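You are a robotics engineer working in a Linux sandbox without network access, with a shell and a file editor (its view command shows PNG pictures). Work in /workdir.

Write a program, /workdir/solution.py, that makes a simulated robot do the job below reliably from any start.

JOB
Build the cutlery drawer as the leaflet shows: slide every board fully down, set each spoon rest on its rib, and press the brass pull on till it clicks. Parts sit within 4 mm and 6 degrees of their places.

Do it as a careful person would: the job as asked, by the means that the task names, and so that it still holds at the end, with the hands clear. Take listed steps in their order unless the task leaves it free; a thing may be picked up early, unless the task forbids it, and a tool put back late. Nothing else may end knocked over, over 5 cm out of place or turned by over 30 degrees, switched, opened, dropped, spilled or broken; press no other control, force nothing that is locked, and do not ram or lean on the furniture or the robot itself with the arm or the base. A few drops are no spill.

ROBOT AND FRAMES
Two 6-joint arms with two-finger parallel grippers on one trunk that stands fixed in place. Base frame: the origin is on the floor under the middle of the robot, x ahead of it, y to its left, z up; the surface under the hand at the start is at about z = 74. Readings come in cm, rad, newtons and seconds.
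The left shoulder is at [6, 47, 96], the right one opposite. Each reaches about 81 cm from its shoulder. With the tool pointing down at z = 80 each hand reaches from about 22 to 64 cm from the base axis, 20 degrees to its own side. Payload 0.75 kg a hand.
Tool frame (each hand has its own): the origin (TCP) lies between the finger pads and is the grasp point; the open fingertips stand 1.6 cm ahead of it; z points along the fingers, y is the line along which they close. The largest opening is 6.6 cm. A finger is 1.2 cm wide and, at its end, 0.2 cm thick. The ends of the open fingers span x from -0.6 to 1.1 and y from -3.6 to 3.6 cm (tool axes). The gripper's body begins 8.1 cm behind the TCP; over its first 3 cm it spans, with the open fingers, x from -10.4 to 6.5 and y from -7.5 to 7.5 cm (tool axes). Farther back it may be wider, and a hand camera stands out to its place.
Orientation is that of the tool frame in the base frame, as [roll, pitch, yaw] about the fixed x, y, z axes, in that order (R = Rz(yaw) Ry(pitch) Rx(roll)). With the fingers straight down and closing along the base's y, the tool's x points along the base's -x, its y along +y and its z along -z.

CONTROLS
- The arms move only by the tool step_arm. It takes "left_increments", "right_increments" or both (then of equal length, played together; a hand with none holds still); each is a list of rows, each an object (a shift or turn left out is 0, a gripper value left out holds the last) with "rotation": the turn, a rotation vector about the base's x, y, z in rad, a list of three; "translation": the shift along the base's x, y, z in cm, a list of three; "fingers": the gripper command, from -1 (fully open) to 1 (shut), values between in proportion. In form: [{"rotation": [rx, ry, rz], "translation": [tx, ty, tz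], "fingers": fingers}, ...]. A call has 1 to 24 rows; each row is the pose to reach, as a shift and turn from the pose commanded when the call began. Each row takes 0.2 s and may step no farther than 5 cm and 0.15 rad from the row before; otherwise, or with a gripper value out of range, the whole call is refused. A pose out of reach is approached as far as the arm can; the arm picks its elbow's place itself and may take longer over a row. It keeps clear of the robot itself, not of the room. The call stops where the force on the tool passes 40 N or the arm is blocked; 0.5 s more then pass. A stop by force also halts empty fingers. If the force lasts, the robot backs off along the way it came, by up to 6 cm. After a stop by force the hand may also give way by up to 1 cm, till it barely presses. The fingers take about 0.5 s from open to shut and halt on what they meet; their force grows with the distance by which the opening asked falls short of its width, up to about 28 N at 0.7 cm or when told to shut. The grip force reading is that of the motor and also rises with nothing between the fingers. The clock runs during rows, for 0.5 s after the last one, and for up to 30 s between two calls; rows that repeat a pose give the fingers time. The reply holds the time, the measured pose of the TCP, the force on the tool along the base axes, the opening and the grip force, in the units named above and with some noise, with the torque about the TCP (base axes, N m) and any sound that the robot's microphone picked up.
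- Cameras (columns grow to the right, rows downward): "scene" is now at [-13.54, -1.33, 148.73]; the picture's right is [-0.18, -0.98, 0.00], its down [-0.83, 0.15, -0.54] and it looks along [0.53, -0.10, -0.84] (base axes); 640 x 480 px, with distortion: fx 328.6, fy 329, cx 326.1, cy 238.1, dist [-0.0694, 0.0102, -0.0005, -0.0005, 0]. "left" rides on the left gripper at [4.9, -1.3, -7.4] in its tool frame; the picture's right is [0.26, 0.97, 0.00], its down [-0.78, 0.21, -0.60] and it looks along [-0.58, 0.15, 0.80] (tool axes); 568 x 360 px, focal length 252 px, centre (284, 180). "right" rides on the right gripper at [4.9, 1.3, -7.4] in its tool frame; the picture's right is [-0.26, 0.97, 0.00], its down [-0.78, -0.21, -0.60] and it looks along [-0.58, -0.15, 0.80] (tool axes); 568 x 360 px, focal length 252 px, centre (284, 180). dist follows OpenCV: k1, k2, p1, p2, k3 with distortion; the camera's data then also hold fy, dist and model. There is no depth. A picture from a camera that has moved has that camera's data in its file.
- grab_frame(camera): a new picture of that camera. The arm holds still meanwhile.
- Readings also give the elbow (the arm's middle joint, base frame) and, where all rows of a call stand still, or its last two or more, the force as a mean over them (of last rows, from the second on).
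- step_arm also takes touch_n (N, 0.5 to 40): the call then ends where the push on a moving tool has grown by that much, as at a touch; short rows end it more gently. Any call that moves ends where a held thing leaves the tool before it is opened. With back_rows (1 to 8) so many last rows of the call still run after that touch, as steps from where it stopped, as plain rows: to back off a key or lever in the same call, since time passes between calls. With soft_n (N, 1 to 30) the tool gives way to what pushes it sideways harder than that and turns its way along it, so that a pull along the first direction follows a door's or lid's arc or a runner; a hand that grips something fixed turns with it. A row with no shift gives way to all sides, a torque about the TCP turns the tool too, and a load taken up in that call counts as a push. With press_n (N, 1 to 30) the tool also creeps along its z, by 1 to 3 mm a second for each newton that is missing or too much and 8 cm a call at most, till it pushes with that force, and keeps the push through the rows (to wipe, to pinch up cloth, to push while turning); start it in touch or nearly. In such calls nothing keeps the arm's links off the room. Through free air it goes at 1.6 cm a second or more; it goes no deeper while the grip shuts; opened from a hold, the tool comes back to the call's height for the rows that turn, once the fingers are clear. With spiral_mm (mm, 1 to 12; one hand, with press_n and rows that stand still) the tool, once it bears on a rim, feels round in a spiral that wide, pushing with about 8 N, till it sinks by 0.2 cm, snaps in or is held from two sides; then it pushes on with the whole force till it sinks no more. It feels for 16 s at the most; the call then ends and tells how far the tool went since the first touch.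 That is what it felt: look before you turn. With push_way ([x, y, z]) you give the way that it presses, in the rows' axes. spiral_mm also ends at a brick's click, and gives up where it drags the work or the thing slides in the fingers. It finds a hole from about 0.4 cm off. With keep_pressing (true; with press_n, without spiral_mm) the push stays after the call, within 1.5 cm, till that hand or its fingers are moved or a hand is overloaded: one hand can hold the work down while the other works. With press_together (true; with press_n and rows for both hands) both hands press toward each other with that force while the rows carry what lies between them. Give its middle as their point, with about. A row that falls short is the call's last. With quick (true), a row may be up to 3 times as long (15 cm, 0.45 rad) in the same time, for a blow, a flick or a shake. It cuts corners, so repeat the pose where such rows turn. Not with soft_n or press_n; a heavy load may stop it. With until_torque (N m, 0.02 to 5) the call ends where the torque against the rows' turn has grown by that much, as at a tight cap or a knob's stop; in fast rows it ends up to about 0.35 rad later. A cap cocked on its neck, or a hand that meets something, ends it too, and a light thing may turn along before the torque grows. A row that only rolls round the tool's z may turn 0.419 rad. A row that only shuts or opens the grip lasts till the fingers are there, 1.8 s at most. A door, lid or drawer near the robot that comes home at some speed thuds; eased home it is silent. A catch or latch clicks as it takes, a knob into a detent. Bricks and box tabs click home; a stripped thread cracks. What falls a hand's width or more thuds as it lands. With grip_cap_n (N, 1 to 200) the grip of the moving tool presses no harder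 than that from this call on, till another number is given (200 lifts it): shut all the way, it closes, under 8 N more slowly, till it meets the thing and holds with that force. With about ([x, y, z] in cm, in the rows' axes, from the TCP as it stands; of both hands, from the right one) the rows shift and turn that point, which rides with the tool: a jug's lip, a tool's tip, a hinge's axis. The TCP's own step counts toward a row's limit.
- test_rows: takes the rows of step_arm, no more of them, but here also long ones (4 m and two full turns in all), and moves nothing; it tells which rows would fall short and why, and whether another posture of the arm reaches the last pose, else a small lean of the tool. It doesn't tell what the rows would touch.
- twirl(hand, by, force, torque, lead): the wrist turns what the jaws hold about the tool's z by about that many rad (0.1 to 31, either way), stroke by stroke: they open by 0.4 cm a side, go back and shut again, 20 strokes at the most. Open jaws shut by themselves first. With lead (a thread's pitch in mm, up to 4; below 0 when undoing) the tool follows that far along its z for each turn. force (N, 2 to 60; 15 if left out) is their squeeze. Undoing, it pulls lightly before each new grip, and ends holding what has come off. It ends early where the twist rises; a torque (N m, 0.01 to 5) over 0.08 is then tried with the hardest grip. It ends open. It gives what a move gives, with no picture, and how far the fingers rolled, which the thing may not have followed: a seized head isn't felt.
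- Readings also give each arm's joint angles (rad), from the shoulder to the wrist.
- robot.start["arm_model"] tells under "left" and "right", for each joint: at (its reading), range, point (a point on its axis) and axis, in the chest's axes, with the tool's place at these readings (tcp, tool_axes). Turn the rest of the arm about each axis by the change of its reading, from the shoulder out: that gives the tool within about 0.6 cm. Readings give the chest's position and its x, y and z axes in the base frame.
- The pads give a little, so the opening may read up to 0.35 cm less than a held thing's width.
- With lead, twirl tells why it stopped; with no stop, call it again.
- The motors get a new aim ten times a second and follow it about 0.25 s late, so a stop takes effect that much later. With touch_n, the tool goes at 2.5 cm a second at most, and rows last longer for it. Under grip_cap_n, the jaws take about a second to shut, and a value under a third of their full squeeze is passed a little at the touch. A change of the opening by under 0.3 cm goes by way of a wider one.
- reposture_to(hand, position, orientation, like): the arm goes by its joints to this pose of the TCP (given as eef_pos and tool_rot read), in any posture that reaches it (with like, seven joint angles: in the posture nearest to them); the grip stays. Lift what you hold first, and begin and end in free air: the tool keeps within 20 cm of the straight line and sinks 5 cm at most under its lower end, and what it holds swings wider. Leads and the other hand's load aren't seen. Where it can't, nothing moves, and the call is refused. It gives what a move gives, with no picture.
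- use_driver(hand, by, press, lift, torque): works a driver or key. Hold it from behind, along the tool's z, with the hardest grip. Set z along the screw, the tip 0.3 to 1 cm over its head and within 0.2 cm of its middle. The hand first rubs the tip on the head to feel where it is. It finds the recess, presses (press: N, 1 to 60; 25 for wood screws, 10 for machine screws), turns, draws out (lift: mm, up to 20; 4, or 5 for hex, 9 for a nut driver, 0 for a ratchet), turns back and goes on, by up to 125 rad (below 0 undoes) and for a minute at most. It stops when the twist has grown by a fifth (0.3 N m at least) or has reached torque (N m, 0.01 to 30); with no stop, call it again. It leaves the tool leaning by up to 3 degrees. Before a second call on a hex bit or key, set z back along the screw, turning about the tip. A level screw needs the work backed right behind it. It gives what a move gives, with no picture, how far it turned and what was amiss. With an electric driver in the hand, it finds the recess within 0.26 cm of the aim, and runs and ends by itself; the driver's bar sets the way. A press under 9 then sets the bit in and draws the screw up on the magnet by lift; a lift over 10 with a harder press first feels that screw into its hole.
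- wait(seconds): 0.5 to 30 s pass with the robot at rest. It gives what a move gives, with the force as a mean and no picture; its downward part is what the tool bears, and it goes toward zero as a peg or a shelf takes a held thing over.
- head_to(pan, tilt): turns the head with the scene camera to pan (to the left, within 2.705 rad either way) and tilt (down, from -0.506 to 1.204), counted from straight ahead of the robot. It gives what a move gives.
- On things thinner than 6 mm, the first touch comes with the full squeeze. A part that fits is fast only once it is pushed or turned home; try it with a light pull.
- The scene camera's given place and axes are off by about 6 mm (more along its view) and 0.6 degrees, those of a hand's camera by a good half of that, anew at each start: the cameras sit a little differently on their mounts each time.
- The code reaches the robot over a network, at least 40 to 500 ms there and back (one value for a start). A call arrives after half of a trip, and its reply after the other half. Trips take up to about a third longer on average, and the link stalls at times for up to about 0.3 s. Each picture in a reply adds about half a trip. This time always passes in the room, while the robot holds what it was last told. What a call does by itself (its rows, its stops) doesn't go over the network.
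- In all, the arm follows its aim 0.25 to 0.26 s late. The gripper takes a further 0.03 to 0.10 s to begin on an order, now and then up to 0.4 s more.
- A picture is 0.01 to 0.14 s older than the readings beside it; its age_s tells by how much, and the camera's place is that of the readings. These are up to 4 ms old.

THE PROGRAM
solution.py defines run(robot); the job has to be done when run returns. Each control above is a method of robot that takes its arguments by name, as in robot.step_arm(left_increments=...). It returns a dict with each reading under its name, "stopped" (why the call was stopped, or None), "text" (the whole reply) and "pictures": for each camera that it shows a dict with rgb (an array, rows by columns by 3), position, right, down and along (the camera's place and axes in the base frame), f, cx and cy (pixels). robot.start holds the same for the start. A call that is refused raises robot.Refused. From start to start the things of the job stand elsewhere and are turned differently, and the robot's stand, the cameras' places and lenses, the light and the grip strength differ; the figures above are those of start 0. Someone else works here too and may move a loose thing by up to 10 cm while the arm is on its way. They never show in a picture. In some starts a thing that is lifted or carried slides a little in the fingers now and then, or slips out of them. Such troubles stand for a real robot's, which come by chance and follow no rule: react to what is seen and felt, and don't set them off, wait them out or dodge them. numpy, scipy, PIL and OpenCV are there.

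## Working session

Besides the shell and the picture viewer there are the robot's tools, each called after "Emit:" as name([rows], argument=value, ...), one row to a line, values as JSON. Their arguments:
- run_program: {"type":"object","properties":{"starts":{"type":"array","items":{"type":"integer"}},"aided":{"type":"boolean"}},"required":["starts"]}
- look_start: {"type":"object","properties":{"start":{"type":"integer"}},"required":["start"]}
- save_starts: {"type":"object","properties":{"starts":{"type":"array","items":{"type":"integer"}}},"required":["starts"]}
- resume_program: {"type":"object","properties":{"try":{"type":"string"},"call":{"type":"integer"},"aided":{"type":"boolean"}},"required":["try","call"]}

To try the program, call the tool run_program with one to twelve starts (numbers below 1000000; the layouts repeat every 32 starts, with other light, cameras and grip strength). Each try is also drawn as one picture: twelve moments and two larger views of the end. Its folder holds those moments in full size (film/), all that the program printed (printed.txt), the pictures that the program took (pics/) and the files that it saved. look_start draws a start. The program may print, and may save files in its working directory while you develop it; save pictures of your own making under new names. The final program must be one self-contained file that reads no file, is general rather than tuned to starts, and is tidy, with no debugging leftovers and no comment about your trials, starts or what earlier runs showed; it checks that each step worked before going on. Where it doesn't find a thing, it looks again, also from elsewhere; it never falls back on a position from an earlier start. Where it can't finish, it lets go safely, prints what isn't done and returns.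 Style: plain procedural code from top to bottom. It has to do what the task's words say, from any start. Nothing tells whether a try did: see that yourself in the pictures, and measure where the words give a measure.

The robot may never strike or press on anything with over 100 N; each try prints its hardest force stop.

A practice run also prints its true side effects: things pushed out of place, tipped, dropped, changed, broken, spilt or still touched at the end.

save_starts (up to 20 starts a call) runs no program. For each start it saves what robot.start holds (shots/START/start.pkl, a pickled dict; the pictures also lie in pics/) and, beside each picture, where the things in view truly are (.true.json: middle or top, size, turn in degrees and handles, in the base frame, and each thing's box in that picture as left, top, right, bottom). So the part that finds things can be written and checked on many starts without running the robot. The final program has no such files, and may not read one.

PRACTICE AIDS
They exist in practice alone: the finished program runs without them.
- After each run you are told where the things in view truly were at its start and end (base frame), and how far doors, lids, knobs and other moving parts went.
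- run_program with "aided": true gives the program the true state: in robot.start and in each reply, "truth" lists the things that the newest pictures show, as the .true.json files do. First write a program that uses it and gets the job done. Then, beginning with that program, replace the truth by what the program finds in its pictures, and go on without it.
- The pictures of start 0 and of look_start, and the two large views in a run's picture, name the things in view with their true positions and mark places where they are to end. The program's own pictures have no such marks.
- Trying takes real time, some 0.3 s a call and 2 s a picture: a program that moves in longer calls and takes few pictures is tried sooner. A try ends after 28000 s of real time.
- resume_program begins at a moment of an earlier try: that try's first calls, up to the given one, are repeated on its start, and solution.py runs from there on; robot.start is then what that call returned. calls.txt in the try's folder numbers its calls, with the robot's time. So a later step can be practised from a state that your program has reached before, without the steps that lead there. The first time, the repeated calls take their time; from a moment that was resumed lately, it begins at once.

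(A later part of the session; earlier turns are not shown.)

```bash
cd /workdir && ls && wc -l src/*.py && cat mk.sh && tail -30 log.txt
```

```text
__pycache__
an.py
bd.py
cal.json
cal.pkl
cal.py
cal2.json
cal2.py
cal2_out.json
calf.py
core.py
d39.pkl
dr.py
dr2.py
drag.npy
e1.py
e2.py
e3.py
e4.py
ed.py
ev.sh
ex.py
exp.py
fk.py
geo.py
kin.py
lay.py
leaflets.pkl
lk.py
mk.sh
mont.py
o1.txt
o2.txt
pics
plot.py
runs
s0.txt
s1.txt
sh.sh
shots
sim.py
simrun
solution.py
src
src_ctx4
src_ctx5
src_ctx6
src_ctx7
src_ctx8
src_ctx9
src_ctx9b
start0
t1.py
t10.py
t100.py
t101.py
t102.py
t103.py
t104.py
t105.py
t106.py
t11.py
t12.py
t13.py
t14.py
t2.py
t3.py
t4.py
t5.py
t6.py
t7.py
t8.py
t9.py
t90.py
t91.py
t92.py
t93.py
t94.py
t95.py
t96.py
t97.py
t98.py
t99.py
tf.py
tf2.py
tf3.py
tf4.py
tf5.py
top.txt
v
vis.py
   175 src/a_geometry.py
   160 src/b_shapes.py
   148 src/c_estimate.py
   291 src/d_vision.py
   108 src/dev.py
    97 src/e_track.py
   192 src/e_yfind.py
   244 src/f_motion.py
   367 src/g_plan.py
   227 src/h_skills.py
   325 src/i_seat.py
   174 src/j_survey.py
   139 src/y_run.py
  2647 total
#!/bin/sh
cd /workdir; cat src/[a-y]_*.py > core.py
if [ "$1" = final ]; then cp core.py solution.py; else cat core.py src/dev.py ${1:-exp.py} > solution.py; fitail: cannot open 'log.txt' for reading: No such file or directory
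```

```bash
cd /workdir && cat src/f_motion.py src/g_plan.py
```

```text
# ------------------------------------------------------------------ room to move
# Hands, arms and loads are sets of spheres (x, y, z, radius); the things are boxes.

def hand_spheres(hand, opening):
    spheres = [(5.9, 1.5 * MIRROR[hand], -8, 1.7)] + [(x, 0, -12.6, 3.0) for x in (-4, -6.3, -8.6)]
    spheres += [(x, y, -9.5, 1.8) for x in (-1.1, 1.3) for y in np.linspace(-6, 6, 6)]
    spheres += [(0, 0, z, 3.7) for z in (-13, -17, -21)]
    for back in (0.15, 0.5, 0.95, 1.5, 2.2, 3.0, 4.0, 5.2, 6.6, 8.2):
        radius = 0.1 + 0.17 * back
        for x in np.linspace(radius - 0.35 - 0.33 * min(back, 7), 0.8 + 0.21 * back - radius, 3):
            spheres += [(x, s * (opening / 2 + 0.09 * back + radius), 1.62 - back, radius) for s in (-1, 1)]
    return np.array(spheres)


def moved(T, spheres):
    """The spheres at one or many poses."""
    points = spheres[:, :3] @ np.swapaxes(T[..., :3, :3], -1, -2) + T[..., None, :3, 3]
    return np.concatenate([points, np.broadcast_to(spheres[:, 3:], points.shape[:-1] + (1,))], -1)


def arm_spheres(hand, joints):
    """Spheres of the arm, the hand and what it holds, for a list of postures."""
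    riding, load = hand_spheres(hand, W.opening[hand]), W.held[hand]
    if load:
        riding = np.vstack([riding, np.pad(carry(load.T, load.shape.outline), ((0, 0), (0, 1)))])
    tool, elbow, wrist = [np.array(x) for x in zip(*[links(hand, q)[:3] for q in joints])]
    limbs = [a + (elbow - a) * share for a in (wrist, shoulder(hand)) for share in np.linspace(0.15, 1, 6)]
    return np.concatenate([moved(tool, riding), np.pad(np.stack(limbs, 1), ((0, 0), (0, 0), (0, 1)), constant_values=4.5)], 1)


def box_distance(points, low, high):
    beyond = np.maximum(low - points, points - high)
    return np.sqrt((np.maximum(beyond, 0) ** 2).sum(-1)) + np.minimum(beyond.max(-1), 0)


def obstacles(but=()):
    standing = [thing for thing in W.things if thing not in but and thing not in W.held.values()]
    return [(thing.shape, place(thing)) for thing in standing] + [(PLATE, np.eye(4)), (MAST, np.eye(4))]


def room(spheres, things, floor=TABLE_Z):
    """For each set of spheres, its least distance from the table and from the things."""
    points, radius = spheres[..., :3], spheres[..., 3]
    gap = points[..., 2] - floor
    for shape, T in things:
        local = (points - T[:3, 3]) @ T[:3, :3]
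        distance = box_distance(local, shape.low, shape.high)
        near = distance - radius < 3
        distance[near] = box_distance(local[near][:, None], shape.boxes[:, :, 0], shape.boxes[:, :, 1]).min(1)
        gap = np.minimum(gap, distance)
    return (gap - radius).min(-1)


def apart(spheres, others):
    """For each set of spheres, its least distance from the others; an arm's place is less sure than a thing's."""
    others = others[(others[:, 3] > 1) | (np.arange(len(others)) % 3 == 0)]
    return np.array([(cdist(s[:, :3], others[:, :3]) - s[:, 3:] - others[:, 3]).min() for s in spheres]) - 1.5


def arm_room(hand, joints):
    spheres, other = arm_spheres(hand, joints), OTHER[hand]
    return np.minimum(room(spheres, obstacles()), apart(spheres, arm_spheres(other, [true_joints(other)])[0]))


# ------------------------------------------------------------------ moving

def finger_command(opening):
    return float(np.clip(1 - opening / 3.3, -1, 1))


def step(hand, rows, **options):
    read(W.robot.step_arm(**{hand + '_increments': rows}, **options))
    return not W.reply['stopped'] and 'out of reach' not in W.reply['text']


def send(hand, aims, opening=None, **options):
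    """Commands the tool through these poses, a row or more for each. Tells whether it ran to the end."""
    poses = [W.aim[hand]]
    for T in aims:
        start, way = poses[-1], offset(poses[-1], T)
        count = int(max(np.linalg.norm(way[:3]) / 4.5, np.linalg.norm(way[3:]) / 0.135)) + 1
        poses += [between(start, T, (k + 1) / count) for k in range(count)]
    poses = poses[1:]
    while poses:
        start, rows = W.aim[hand], []
        for T in poses[:24]:
            turn = rotvec(T[:3, :3] @ start[:3, :3].T)
            if np.linalg.norm(turn) > 1.5:
                break
            rows.append({'translation': (T[:3, 3] - start[:3, 3]).tolist(), 'rotation': turn.tolist()})
            if opening is not None:
                rows[-1]['fingers'] = finger_command(opening)
        if not step(hand, rows, **options):
            W.aim[hand] = tool_at(hand, W.q[hand] + W.friction[hand][:, 0])
            return False
        W.aim[hand], poses = poses[len(rows) - 1], poses[len(rows):]
    return True


def learn_friction(hand, behind, direction, distance):
    """Takes in by how much the joints that have just moved are behind their commands."""
    drift = np.stack([np.full(6, 0.015), DEAD_BAND / 4], 1) ** 2 * (distance + 0.005)
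    cov, H = W.friction_cov[hand] + drift[:, None] * np.eye(2), np.stack([np.abs(direction), direction], 1)
    reach = (cov @ H[:, :, None])[..., 0]
    gain = reach / ((reach * H).sum(1) + 0.0015 ** 2)[:, None]
    W.friction[hand] += gain * np.clip(behind - (W.friction[hand] * H).sum(1), -0.03, 0.03)[:, None]
    W.friction[hand][:, 1] = W.friction[hand][:, 1].clip(DEAD_BAND / 3, DEAD_BAND * 2)
    W.friction_cov[hand] = cov - gain[:, :, None] * reach[:, None]


def drive(hand, path, opening=None, free=True):
    """Leads the joints along the path, with commands that allow for their sag and friction; in free air it learns these.

    Small steps of the command are followed only roughly, so it ends with a twitch of the last joint. After that
    the big joints are relieved, or they would creep on."""
    (sag, band), start, path = W.friction[hand].T, W.q[hand], np.array(path) - W.arm[hand].T
    path = np.vstack([path, path[-1], path[-1] + [0, 0, 0, 0, 0, 0.03], path[-1]])
    lead, commands = np.zeros(6), []
    for before, goal in zip(np.vstack([start, path]), path):
        lead = np.clip(lead + 6 * (goal - before), -band, band)
        commands.append(goal + sag + lead)
    if not send(hand, [tool_at(hand, q) for q in commands + [commands[-1] - lead * [1, 1, 1, 0, 0, 0]]], opening):
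        return False
    gone = W.q[hand] - start
    direction = np.where(np.abs(lead) > 0.95 * band, np.sign(lead), np.sign(gone) * (np.abs(gone) > 0.003))
    learn_friction(hand, commands[-1] - W.q[hand], direction * free, np.linalg.norm(gone))
    return True


def paced(hand, corners, pace):
    """Postures, one a row, along straight joint moves between the corners, easing in and out."""
    dense = np.vstack([np.linspace(a, b, 12, endpoint=False) for a, b in zip(corners, corners[1:])] + [corners[-1]])
    tools = [tool_at(hand, q) for q in dense]
    steps = np.array([offset(a, b) for a, b in zip(tools, tools[1:])])
    length = np.r_[0, np.cumsum(np.max([np.linalg.norm(steps[:, :3], axis=1) / 4, np.linalg.norm(steps[:, 3:], axis=1) / 0.125,
                                        np.abs(np.diff(dense, axis=0)).max(1) / 0.14], 0) + 1e-9)]
    count = int(length[-1] / pace) + 3
    speed = np.minimum(np.minimum(np.arange(count) + 1, count - np.arange(count)), 3.0)
    return np.array([np.interp(np.cumsum(speed) / speed.sum() * length[-1], length, joint) for joint in dense.T]).T


def raised(q, angle):
    return np.clip(q + angle * np.array([0, -1, 0, 0, np.cos(q[3]), 0]), JOINT_LOW, JOINT_HIGH)


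def above(hand, T, height):
    """A posture with the hand about this high over T."""
    straight = max([z for z in np.linspace(0, height, 8) if joints_for(hand, shift(z=z) @ T)[1] > 0], default=0)
    return raised(joints_for(hand, shift(z=straight) @ T)[0], (height - straight) / 50)


def in_the_clear(hand, postures, ends):
    """Which postures keep their distance; near the ends of a way they need not keep more than these do."""
    needed = np.min([np.abs(postures - q).max(1) * 6 + gap - 0.3 for q, gap in ends], 0)
    return arm_room(hand, postures) > np.minimum(needed, 2.5)


def route(hand, goal):
    """Corners of a joint path to the goal that keeps clear of everything, or None."""
    start = true_joints(hand)
    ends = list(zip((start, goal), arm_room(hand, [start, goal])))
    if ends[1][1] < 0:
        return None
    stops = [raised(q, angle) for q in (start, goal) for angle in (0.1, 0.25, 0.45)] + [PARKED]
    stops += [above(hand, tool_at(hand, q), height) for q in (start, goal) for height in (4, 9)]
    for q in (start, goal, (start + goal) / 2):
        stops += [raised(q + W.random.normal(size=6) * [0.25, 0.15, 0.3, 0.2, 0.3, 0.5], 0.2) for _ in range(14)]
    stops = np.array(stops)
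    stops = np.vstack([start, goal, stops[in_the_clear(hand, stops, ends)]])
    length, tested = cdist(stops, stops, w=[2, 3, 2, 1, 1, 0.5]) + 0.1, set()
    for _ in range(120):
        before, path = dijkstra(length, indices=0, return_predecessors=True)[1], [1]
        while before[path[0]] >= 0:
            path.insert(0, before[path[0]])
        for leg in sorted(set(zip(path, path[1:])) - tested):
            if not in_the_clear(hand, paced(hand, stops[list(leg)], 0.5), ends).all():
                length[leg] = length[leg[::-1]] = 0
                break
            tested.add(leg)
        else:
            return stops[path] if len(path) > 1 else None
    return None


def travel(hand, goal, opening=None):
    """Takes the arm to a posture, sending the other one away if it is in the way."""
    if np.abs(goal - true_joints(hand)).max() < 0.03:
        return True
    corners, other = route(hand, goal), OTHER[hand]
    if corners is None and not W.held[other] and route(other, PARKED) is not None:
        park(other)
        corners = route(hand, goal)
    return corners is not None and drive(hand, paced(hand, corners, 0.75 if W.held[hand] else 1.0), opening)


def park(hand):
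    """Takes the arm out of the way. There the robot is told the pose outright, so that its command is known exactly."""
    if np.abs(PARKED - true_joints(hand)).max() > 0.1 and travel(hand, PARKED):
        T = tool_at(hand, PARKED)
        angles = np.array([np.arctan2(T[2, 1], T[2, 2]), -np.arcsin(T[2, 0]), yaw_of(T)])
        read(W.robot.reposture_to(hand=hand, position=T[:3, 3].tolist(), orientation=angles.tolist(),
                                  like=np.insert(PARKED, 2, 0).tolist()))
        W.aim[hand], W.friction[hand][:, 0] = T, SAG


def joints_to(hand, frame, T, q=None):
    """The posture, near the present one, that brings the hand or what it holds to T."""
    return joints_near(hand, T @ inv(place_in(frame, W.arm[hand])), true_joints(hand) if q is None else q)


def line(hand, frame, T, stride):
    """Postures that take the hand or what it holds straight to T, by about stride a row."""
    start, path = place(frame), [true_joints(hand)]
    way = offset(start, T)
    count = int(max(np.linalg.norm(way[:3]), 20 * np.linalg.norm(way[3:])) / stride) + 1
    for k in range(count):
        path.append(joints_to(hand, frame, between(start, T, (k + 1) / count), path[-1]))
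    return path[1:]


def glide(hand, frame, T, stride=1.0, opening=None, free=True):
    return drive(hand, line(hand, frame, T, stride), opening, free)


def settle(hand, frame, T, tolerance, tries=4):
    """Brings the hand or what it holds to T within the tolerance. Where it can, it uses the wrist, which sticks least."""
    for _ in range(tries):
        now, q = place(frame), true_joints(hand)
        miss = offset(now, T) / tolerance
        if np.abs(miss).max() < 1:
            return True
        J = np.kron(np.eye(2), now[:3, :3].T) @ joint_twists(hand, q, now[:3, 3]) / tolerance[:, None]
        turn = np.linalg.lstsq(J[:, 3:], miss, rcond=None)[0]
        if np.abs(miss - J[:, 3:] @ turn).max() < 0.85:
            drive(hand, [q + np.r_[0, 0, 0, turn]])
        else:
            drive(hand, line(hand, frame, T, 0.5))
    return np.abs(offset(place(frame), T) / tolerance).max() < 1


def set_fingers(hand, opening):
    step(hand, [{'fingers': finger_command(opening)}] * 2)


# ------------------------------------------------------------------ what goes where, and by which grip

SEATS = {                      # in the shell's frame, in the order of the leaflet
    'end board': [flat(END_X[0], 0, QUARTER, FLOOR_Z), flat(END_X[1], 0, -QUARTER, FLOOR_Z)],
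    'long divider': [flat(LONG_X, y, 0, FLOOR_Z) for y in LONG_Y],
    'cross divider': [flat(x, 0, QUARTER, FLOOR_Z) for x in CROSS_X],
    'spoon rest': [flat(RIB_X, y, QUARTER, FLOOR_Z) for y in RIB_Y],
    'front': [flat(18.22, 0, QUARTER, 0.12)],
    'pull': [flat(18.22, 0, QUARTER, 6.82)]}
BOARDS = ('end board', 'long divider', 'cross divider')
EITHER_WAY = ('cross divider', 'spoon rest')
ENTRY = {'end board': 6.1, 'long divider': 6.1, 'cross divider': 6.1, 'spoon rest': 4.8, 'front': 3.3, 'pull': 1.4}
GRIP_SPOTS = {                 # x of the spots, their y and heights, the width there, and the opening that comes to it
    'shell': ((-12.5, -7, -2, 1, 6.7, 12.4), 11.2, (6.0,), 1.22, 3.8),
    'end board': ((-2.7, -1.7, 1.7, 2.7), 0, (4.2, 5.0), 0.9, 2.5),
    'long divider': ((-6, -3, 0, 2, 7), 0, (3.4, 4.2), 0.6, 2.3),
    'cross divider': ((-2.73, 2.73), 0, (3.6, 4.3), 0.6, 2.3),
    'spoon rest': ((0,), 0, (2.2, 2.6), 2.4, 4.4),
    'front': ((-3, 0, 3), 0, (7.2, 7.9), 1.5, 3.3),
    'pull': ((0,), -1, (2.2,), 4.0, 5.8)}
SQUARE = np.eye(4)             # the skew of fingers that come squarely to a grip
HANDING = 3.0                  # what it is worth not to have to hand a board over
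HAND_BULK = np.array([(-8.6, 0, -12.6, 3), (5.6, 0, -8.8, 2.4), (0, -5.8, -9.8, 2.1), (0, 5.8, -9.8, 2.1)])
FRONT_BULK = np.array([(x, -0.2, 1, 1) for x in np.linspace(-12.6, 12.6, 18)])


def grips(kind, spots=None, leans=range(-36, 37, 9)):
    """Tool poses in the thing's frame, and what speaks against each."""
    spots, (_, y, heights, _, _) = spots or GRIP_SPOTS[kind][0], GRIP_SPOTS[kind]
    choices = list(itertools.product(spots, (y, -y) if kind == 'shell' else (y,), heights, (1, -1), leans))
    poses = [pose(rot_y(np.radians(lean)) @ np.diag([-side, side, -1]), (x, y, z + 1.6 * np.cos(np.radians(lean)) - 1.6))
             for x, y, z, side, lean in choices]
    droop = 0.25 if kind == 'front' else 0.08
    return np.array(poses), np.array([(lean / 27) ** 2 + droop * abs(x) + 2 * (z - heights[0]) for x, _, z, _, lean in choices])


def jaws(kind, grip):
    """The width that a grip takes, and the opening that comes to it."""
    return GRIP_SPOTS[kind][3:] if abs(grip[1, 1]) > 0.5 else (np.ptp(SHAPES[kind].outline @ grip[:3, 1]), 6.6)


def approach(tools):
    """From where the hand comes to one or many poses: from above, but in the plane of its pads."""
    way = UP - tools[..., :3, 1] * tools[..., 2:3, 1]
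    return way / (np.linalg.norm(way, axis=-1, keepdims=True) + 1e-9)


def backed(tools, distance):
    tools = tools.copy()
    tools[..., :3, 3] += distance * approach(tools)
    return tools


def ease_at(hand, tools, lift):
    """How well the hand reaches these poses and those above them, clear of the leaflet and of the robot's own plate."""
< truncated lines 300-375 >
...or part in parts]]
        loose = [part for part in parts if part.seat is None]
        if free:
            jobs.append((kind, free, [part for part in loose if part.parent is W.shell] or loose))
    return jobs


def best_way():
    """The best way to go on with the shell where it stands, or None."""
    ways = [way for way in ways_to_seat(open_jobs()[0], handing=True) if way.values.max() > 0]
    for way in ways:
        values = way.values[0] + W.random.normal(size=len(way.grips)) * 0.3 * min(W.setbacks, 3)
        k = np.argmax(np.where(way.values[0] > 0, values, -9))
        way.grip, way.value, way.handed, way.skew = way.grips[k], values[k], not way.direct[0, k], SQUARE
    return max(ways, key=lambda way: way.value, default=None)


def meeting(part, taker, taking):
    """A grip for the other hand, and a pose in the air at which it can hold a board out to the hand that takes it so."""
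    giver, opening, options = OTHER[taker], GRIP_SPOTS[part.kind][4], []
    spots = W.random.uniform((26, -18, TABLE_Z + 11, -np.pi, -0.9), (46, 18, TABLE_Z + 26, np.pi, 0.9), (2000, 5))
    poses = np.array([pose(rot_z(yaw) @ rot_x(roll), (x, y, z)) for x, y, z, yaw, roll in spots])
    ease = grip_quality(taker, poses @ taking, opening, obstacles(but=[part]))
    poses, ease = poses[ease > 1], ease[ease > 1]
    for grip in passing_grips(giver, part):
        spheres = moved(grip[None], hand_spheres(giver, jaws(part.kind, grip)[1]))
        gap, tools = apart(spheres, moved(taking, hand_spheres(taker, opening)))[0], poses @ grip
        least = np.where(tools[:, 2, 2] < -0.4, np.minimum(ease_at(giver, tools, 3.5), ease), -1)
        values = np.minimum(least, 5) + 2 * min(gap, 2) - 0.25 * abs(grip[0, 3]) - grip[2, 3] + 2 * poses[:, 2, 2]
        options += [(values[k], grip, poses[k]) for k in np.argsort(-values)[:4] if least[k] > 1 and gap > 0]
    for _, grip, T in sorted(options, key=lambda option: -option[0])[:40]:
        going, coming = [arm_spheres(hand, [joints_for(hand, backed(tool, distance))[0] for distance in (0, 2.5, 5, 8)])
                         for hand, tool in ((giver, T @ grip), (taker, T @ taking))]
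        if min(apart(coming, going[0]).min(), apart(going[:3], coming[0]).min()) > 0:
            return SimpleNamespace(part=part, hand=giver, grip=grip, skew=SQUARE, target=T)
    return None


# ------------------------------------------------------------------ setting a part aside

def loose_grips(part):
    """Sets of grips to move a part by. A small one may be taken by its sides or by its ends, from all round."""
    if part.kind not in ('spoon rest', 'pull'):
        return [grips(part.kind)[0]]
    pinch = (0, 0, 1.3) if part.kind == 'spoon rest' else (0, -1, 1.2)
    choices = list(itertools.product((0, np.pi), np.radians(range(0, 360, 9)), (0.3, 0.7)))
    return [np.array([pose(rot_z(closing + side) @ rot_y(lean), pinch) @ shift(z=depth - 1.6) for side, lean, depth in choices])
            for closing in (0, QUARTER)]


def place_aside(part, choices, righting=True):
    """The best of the choices (hand, grip, skew, quality), with a free place to set the part down, more upright if it isn't."""
    others, stances = obstacles(but=[part]), np.array(resting(part.kind, part.fallen))
    uprightness, least_upright = stances[:, 2, 2].round(), min(round(place(part)[2, 2]) + 1, 1) if righting else -1
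    stances = stances[(np.abs(stances[:, 2, 2] - uprightness) < 0.01) & (uprightness >= least_upright)]
    spots = W.random.uniform((W.table_edge + 4, -57, TABLE_Z), (58, 45, TABLE_Z), (3000, 3))
    targets = np.array([shift(*spot) @ stances[W.random.integers(len(stances))] for spot in spots])
    clear = room(moved(targets, np.pad(part.shape.outline[::3], ((0, 0), (0, 1)))), others, 0)
    targets, clear, options = targets[clear > 2], clear[clear > 2], []
    handy = np.max([ease_at('right', targets @ grip, 3.5) for grip in grips(part.kind)[0][[4, 13]]], 0)
    liking = np.minimum(clear, 6) + np.clip(handy, -4, 4) + np.minimum(np.abs(targets[:, 1, 3]), 45) / 6 + 10 * targets[:, 2, 2]
    for k in W.random.permutation(len(choices))[:80]:
        hand, grip, skew, quality = choices[k]
        opening, ease = jaws(part.kind, grip)[1], ease_at(hand, targets @ grip, 3.5)
        chosen = np.argsort(-liking + 99 * (ease < 0.5))[:100]
        least = np.minimum(grip_quality(hand, targets[chosen] @ grip, opening, others), quality)
        values = liking[chosen] + 5 * np.sqrt(np.clip(least, 0, 4)) - 3 * (place(part) @ grip)[2, 2] - opening
        options += [SimpleNamespace(part=part, hand=hand, grip=grip, skew=skew, target=targets[chosen[n]],
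                                    value=values[n] + 20 * np.trace(skew)) for n in np.flatnonzero(least > 0)]
    return max(options, key=lambda option: option.value, default=None)


def way_aside(part):
    """How to set a part aside. Where the fingers can't come to it squarely, they come askew and turn it as they shut."""
    others = obstacles(but=[part])
    for turns in ([(0, 0)], itertools.product((-24, -14, 0, 14, 24), (-20, 0, 20))):
        choices = []
        for (tilt, roll), hand, poses in itertools.product(turns, HANDS, loose_grips(part)):
            skew = shift(z=0.8) @ nudge(spread(0, (tilt, 0, roll))) @ shift(z=-0.8)
            width, opening = jaws(part.kind, poses[0])
            quality = grip_quality(hand, place(part) @ poses @ skew, opening, others)
            choices += [(hand, poses[k], skew, quality[k]) for k in np.flatnonzero(quality > 0) if width < 4 or not roll]
        way = place_aside(part, choices) if choices else None
        if way:
            return way
    return None


# ------------------------------------------------------------------ where the shell should stand

CELL_TURN = np.radians(5)
FOOT_RADIUS = 19               # how far from its middle the shell rubs on the table
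STAYING = 3.0                  # what it is worth not to have to slide the shell


def shell_routes(things):
    """The poses to which the shell can be slid, how long the way is, and for each the pose before it on the way."""
    origin, free = np.array([0.0, -60.0]), np.ones((200, 240), np.uint8)
    free[:37] = 0
    others = np.vstack([carry(T, shape.outline) for shape, T in things])
    others = others[others[:, 2] < TABLE_Z + 9]
    free[tuple(np.clip(np.round((others[:, :2] - origin) * 2).astype(int), 0, (199, 239)).T)] = 0
    distance = cv2.distanceTransform(free, cv2.DIST_L2, 5) / 2
    start = place(W.shell)
    rim = np.vstack([carry(place_in(thing, W.shell), thing.shape.outline) for thing in in_shell()])[:, :2]
    corners = cv2.boxPoints(cv2.minAreaRect(rim.astype(np.float32)))
    rim = np.vstack([np.linspace(corners[k - 1], corners[k], 24, endpoint=False) for k in range(4)])
    xs = start[0, 3] + np.arange(np.floor(28 - start[0, 3]), np.ceil(66 - start[0, 3]))
    ys = start[1, 3] + np.arange(np.floor(-28 - start[1, 3]), np.ceil(22 - start[1, 3]))
    X, Y, A = np.meshgrid(xs, ys, yaw_of(start) + CELL_TURN * np.arange(72), indexing='ij')
    gap = np.full(X.shape, 9.0)
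    for u, v in rim:
        i = np.round((X + u * np.cos(A[0, 0]) - v * np.sin(A[0, 0]) - origin[0]) * 2).astype(int)
        j = np.round((Y + u * np.sin(A[0, 0]) + v * np.cos(A[0, 0]) - origin[1]) * 2).astype(int)
        gap = np.minimum(gap, distance[i.clip(0, 199), j.clip(0, 239)])
    first = np.abs(xs - start[0, 3]).argmin(), np.abs(ys - start[1, 3]).argmin(), 0
    near = (np.hypot(X - X[first], Y - Y[first]) < 2.5) & (np.abs(wrap(A - A[first])) < 0.1)
    usable = near | ((gap > 0.7) & (X > min(W.table_edge + 7, X[first])))
    number = np.where(usable, np.cumsum(usable).reshape(usable.shape) - 1, -1)
    padded = np.pad(np.pad(number, ((1, 1), (1, 1), (0, 0)), constant_values=-1), ((0, 0), (0, 0), (1, 1)), 'wrap')
    sources, targets, lengths = [], [], []
    for i, j, k in itertools.product(range(3), repeat=3):
        beside = padded[i:i + len(xs), j:j + len(ys), k:k + 72][usable]
        length = np.linalg.norm([i - 1, j - 1, 1.5 * (k - 1)]) * (1 + 3 / (gap[usable] + 0.2) ** 2)
        sources.append(np.flatnonzero(beside >= 0))
        targets.append(beside[beside >= 0])
        lengths.append(length[beside >= 0])
    graph = sparse.csr_matrix((np.concatenate(lengths), (np.concatenate(sources), np.concatenate(targets))))
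    length, before = dijkstra(graph, indices=number[first], return_predecessors=True)
    poses = np.array([flat(*cell) for cell in zip(X[usable], Y[usable], A[usable])])
    return poses, np.where((gap[usable] > 1) | (length == 0), length, np.inf), before


def better_shell_path(ignoring=()):
    """The way to the pose in which the most of the next parts can go in (None if none can), and how good that is."""
    poses, length, before = shell_routes(obstacles(but=in_shell() + list(ignoring))[:-2])
    cells = np.r_[length.argmin(), W.random.permutation(np.flatnonzero(np.isfinite(length)))[:2500]]
    score, going = np.r_[STAYING, -0.03 * length[cells[1:]]], np.arange(len(cells))
    for number, job in enumerate(open_jobs()):
        (kind, seats, parts), shells = job, poses[cells[going]]
        values = -np.ones((len(seats) + len(parts), len(going)))
        for way in ways_to_seat(job, shells, handing=number == 0):
            value = np.where((shells @ way.goal)[:, 0, 3] > W.table_edge, way.values.max(1), -1)
            rows = [seats.index(way.seat), len(seats) + parts.index(way.part)]
            values[rows] = np.maximum(values[rows], value)
        score[going] += np.maximum(values, 0).sum(0) / (2 + 0.6 * number)
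        if number == 0:
            score += np.where(values.max(0) < 0, -np.inf, values.max(0).clip(0, 6.3))
        going = going[(values[:len(seats)].min(0) > 0) & np.isfinite(score[going])]
        if not len(going):
            break
    path = [cells[score.argmax()]]
    while before[path[-1]] >= 0:
        path.append(before[path[-1]])
    return poses[path[::-1]] if np.isfinite(score.max()) else None, score.max()


def hold_on_shell(path):
    """The hand and grip that take the shell farthest along the path with the least twist, and how far that is."""
    (poses, costs), options = grips('shell'), []
    built = [(thing.shape, place_in(thing, W.shell)) for thing in in_shell()[1:]]
    ahead = np.array([offset(T, path[min(k + 3, len(path) - 1)]) for k, T in enumerate(path)])[:, None]
    lever = poses[:, 0, 3] * ahead[..., 1] - poses[:, 1, 3] * ahead[..., 0]
    torque = (FOOT_RADIUS ** 2 * ahead[..., 5] - lever) / (np.linalg.norm(ahead * [1, 1, 0, 0, 0, FOOT_RADIUS], axis=-1) + 1e-6)
    tools, twisted = path[:, None] @ poses, path[:, None] @ poses
    twisted[..., :3, :3] = np.array([[rot_z(x) for x in row] for row in 0.5 * np.tanh(torque / 12)]) @ tools[..., :3, :3]
    for hand in HANDS:
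        spheres = hand_spheres(hand, GRIP_SPOTS['shell'][4])
        good = (joints_for(hand, twisted)[1] > 1.2) & (room(moved(poses, spheres), built, 0) > 0.3)
        good &= np.abs(np.diff(joints_for(hand, np.r_[tools[:1], twisted])[0], axis=0)).max(-1) < 1
        good[0] &= ease_at(hand, tools[0], 3.5) > 0.3
        for k in range(0, len(path), 3):
            good[k, good[k]] = room(moved(twisted[k, good[k]], spheres), obstacles(but=in_shell())) > 0.5
        good = good.cumprod(0)
        score = (good * np.clip(1.7 - np.abs(torque) / 15, 0.1, 1)).sum(0) - costs
        options += [(score[k], hand, poses[k], good[:, k].sum() - 1) for k in np.flatnonzero(good.sum(0) > 1)]
    return max(options, key=lambda option: option[0])[1:] if options else None


# ------------------------------------------------------------------ where to look from

def viewpoints(hand, spots, distances, most=120):
    """Postures, clear of everything, from which the hand's camera faces one of the spots."""
    count, lens = 15 * most, W.lens[hand]
    heading, drop = W.random.uniform(-np.pi, np.pi, count), W.random.uniform(0.35, 1.45, count)
    sight = np.c_[np.cos(heading) * np.cos(drop), np.sin(heading) * np.cos(drop), -np.sin(drop)]
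    eyes = spots[W.random.integers(len(spots), size=count)] - sight * W.random.uniform(*distances, (count, 1))
    raise_aim = rot_x(np.arctan(-0.5 * lens.K[1, 2] / lens.K[1, 1]))
    cameras = np.array([pose(rot_z(a) @ rot_y(QUARTER + b) @ rot_z(roll) @ raise_aim, eye)
                        for a, b, roll, eye in zip(heading, drop, W.random.uniform(-np.pi, np.pi, count), eyes)])
    return usable(hand, cameras @ inv(place_in(W.camera[hand], W.arm[hand])), most)


def usable(hand, tools, most):
    joints, ease = joints_for(hand, tools)
    joints = joints[(ease > 1) & (np.abs(joints[:, 3]) < 1.7)][:most]
    return joints[arm_room(hand, joints) > 3] if len(joints) else joints


def edges_in_view(hand, q, wanted):
    now, W.q[hand] = W.q[hand], q - W.arm[hand].T
    view = SimpleNamespace(name=hand, K=W.lens[hand].K, size=W.lens[hand].size, T=place(W.camera[hand]))
    scene = bodies()
    W.q[hand] = now
    return view, scene, edge_samples(view, scene, wanted, 9.0)


def expected_doubt(hand, q, part, prior):
    """How unsure the part's ends would still be, relative to the shell, after a picture from this posture."""
    view, scene, S = edges_in_view(hand, q, [part] + in_shell())
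    G = sample_twists(view, S) @ adjoint(place(part))
    J = np.c_[G * (S.body == [body[0] for body in scene].index(part))[:, None], G]
    information = J.T @ (J * sample_weights(view, S, np.where(np.abs(S.sign) > 0.25, 1.5, 0.15))[:, None])
    information[:6, :6] += np.linalg.inv(prior)
    information[6:, 6:] += np.diag(spread(0.5, 1) ** -2)
    half = part.shape.high[0]
    return np.sqrt(np.diag(np.linalg.inv(information))[:6] @ np.array([1.3, 1.3, 1, 2, half, 1.3 * half]) ** 2)


def watch(hand, part, anew=False):
    """Takes the hand to where its camera best shows how the part lies in the shell."""
    if W.opening[hand] < 6:
        set_fingers(hand, 6.6)
    now, J = true_joints(hand), twist_in(part, W.shell)
    prior = 2 * J @ W.cov @ J.T + np.diag(spread(0.1, (0.3, 1.5, 0.3)) ** 2)
    ends = carry(place(part), [(x * part.shape.high[0], 0, 1) for x in (-0.8, -0.3, 0.3, 0.8)])
    joints, options = viewpoints(hand, ends, (14, 32), 160)[:45], []
    if not anew and arm_room(hand, [now])[0] > 3:
        options.append((0.9 * expected_doubt(hand, now, part, prior), now))
    for _ in range(2):
        for q in joints:
            if not anew or np.linalg.norm(offset(tool_at(hand, now), tool_at(hand, q))[:3]) > 8:
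                options.append((expected_doubt(hand, q, part, prior) * (1 + 0.05 * np.abs(q - now).max()), q))
        options.sort(key=lambda option: option[0])
        nearby = [tool_at(hand, q) @ nudge(W.random.normal(size=6) * spread(2.5, 9)) for _, q in options[:4] * 12]
        joints = usable(hand, np.array(nearby), 48)[:20] if nearby else []
    return any(route(hand, q) is not None and travel(hand, q) for _, q in options[:6])
```

```bash
cd /workdir && sed -n 52,135p src/g_plan.py
```

```text
def ease_at(hand, tools, lift):
    """How well the hand reaches these poses and those above them, clear of the leaflet and of the robot's own plate."""
    ease = np.minimum(joints_for(hand, tools)[1], joints_for(hand, shift(z=lift) @ tools)[1] + 0.3)
    ease = np.minimum(ease, tools[..., 0, 3] - 22)
    tall = [(shape, T) for shape, T in obstacles() if shape.high[2] > 15]
    ease[ease > 0] = np.minimum(ease[ease > 0], 2 * (room(moved(tools[ease > 0], HAND_BULK), tall, 0) - 0.7))
    return ease


def grip_quality(hand, tools, opening, things):
    """How well the hand can come down to each of these poses among the things; below 0 it can't."""
    quality, spheres = ease_at(hand, tools, 3.5), hand_spheres(hand, opening)
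    for distance in (0, 1.5, 3, 5):
        good = quality > 0
        quality[good] = np.minimum(quality[good], 10 * (room(moved(backed(tools[good], distance), spheres), things) - 0.15))
    return quality


def pick_quality(hand, part, shells=None):
    """How well each grip picks the part up: with the shell where it stands, or at each of these poses."""
    tools, opening = place(part) @ grips(part.kind)[0], GRIP_SPOTS[part.kind][4]
    if shells is None:
        return grip_quality(hand, tools, opening, obstacles(but=[part]))[None]
    quality = np.tile(grip_quality(hand, tools, opening, obstacles(but=[part] + in_shell())), (len(shells), 1))
    near = np.flatnonzero(np.linalg.norm(shells[:, :3, 3] - place(part)[:3, 3], axis=1) < 32)
    spheres, back = hand_spheres(hand, opening), np.linalg.inv(shells[near])
    spheres = np.vstack([spheres[:1], spheres[(spheres[:, 3] > 0.9) & (spheres[:, 2] > -6)]])
    for k in np.flatnonzero(quality[0] > 0):
        placed = moved(back @ tools[k], spheres)
        gap = box_distance(placed[..., :3], np.array([-17.4, -12.4, 0]), np.array([18.5, 12.4, 7.5])) - placed[..., 3]
        quality[near, k] = np.minimum(quality[near, k], 3 * (gap.min(1) - 0.7))
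    return quality


def passing_grips(hand, part):
    """The grips by which a hand can pick a board up for the other one: at its top or, where it lies flat, across it."""
    half, thick, high = part.shape.high
    spots = [x for x in (-12, -8.2, -2.7, 2.7, 8.2, 12) if abs(x) < half - 2]
    pinches = np.array([grip for grip in grips(part.kind, spots, range(-56, 57, 8))[0] if grip[0, 3] * grip[0, 2] < -2])
    spans = np.array([pose(rot_x(-up * QUARTER) @ np.diag([-side, side, -1]), (x, up * (1.6 - thick), high / 2))
                      for x in spots for up in (1, -1) for side in (1, -1)])
    found = []
    for poses, spare in ((pinches, 0), (spans, 0.4)):
        tools = shift(z=spare) @ place(part) @ poses
        found += list(poses[grip_quality(hand, tools, jaws(part.kind, poses[0])[1], obstacles(but=[part])) > 0.5])
    return found


def ways_to_seat(job, shells=None, handing=False):
    """Each hand, part, seat and turn, with how good each grip is for it (below 0: no good) at each pose of the shell."""
    (kind, seats, parts), stands = job, place(W.shell)[None] if shells is None else shells
    poses, costs = grips(kind)
    built = [(thing.shape, place_in(thing, W.shell)) for thing in in_shell() if thing not in parts]
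    space = np.full(len(stands), 4.0)
    if kind == 'front':
        space = 3 * (room(moved(stands @ SEATS[kind][0], FRONT_BULK), obstacles(but=parts + in_shell()), 0) - 1)
    for hand in HANDS if parts else ():
        picks = [pick_quality(hand, part, shells) for part in parts]
        handed = [handing and kind in BOARDS and len(passing_grips(OTHER[hand], part)) > 0 for part in parts]
        spheres = hand_spheres(hand, GRIP_SPOTS[kind][3] + 0.8)
        for seat, turn in itertools.product(seats, (0, np.pi) if kind in EITHER_WAY else (0,)):
            goal = SEATS[kind][seat] @ pose(rot_z(turn))
            k = np.flatnonzero(((np.max(picks, (0, 1)) > 0) | any(handed)) & (room(moved(goal @ poses, spheres), built, 0) > 0.25))
            ease = np.minimum(ease_at(hand, stands[:, None] @ (goal @ poses[k]), ENTRY[kind] + 1), space[:, None])
            for part, pick_ease, can_be_handed in zip(parts, picks, handed) if len(k) else ():
                direct = pick_ease[:, k] > 0
                values = 2 + 2 * np.sqrt(ease.clip(0, 4)) - costs[k]
                values += np.where(direct, 0.7 * np.sqrt(pick_ease[:, k].clip(0, 2)), 1 - HANDING)
                values = np.where((ease > 0) & (direct | can_be_handed), values.clip(0.1), -1)
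                yield SimpleNamespace(part=part, seat=seat, goal=goal, hand=hand, grips=poses[k], values=values, direct=direct)


def open_jobs():
    """For each step of the leaflet that isn't done: the kind of part, its free seats, and the parts that may go in next."""
    jobs = []
    for kind, seats in SEATS.items():
        parts = [thing for thing in W.things if thing.kind == kind]
        free = [seat for seat in range(len(seats)) if seat not in [part.seat for part in parts]]
        loose = [part for part in parts if part.seat is None]
        if free:
            jobs.append((kind, free, [part for part in loose if part.parent is W.shell] or loose))
    return jobs
```

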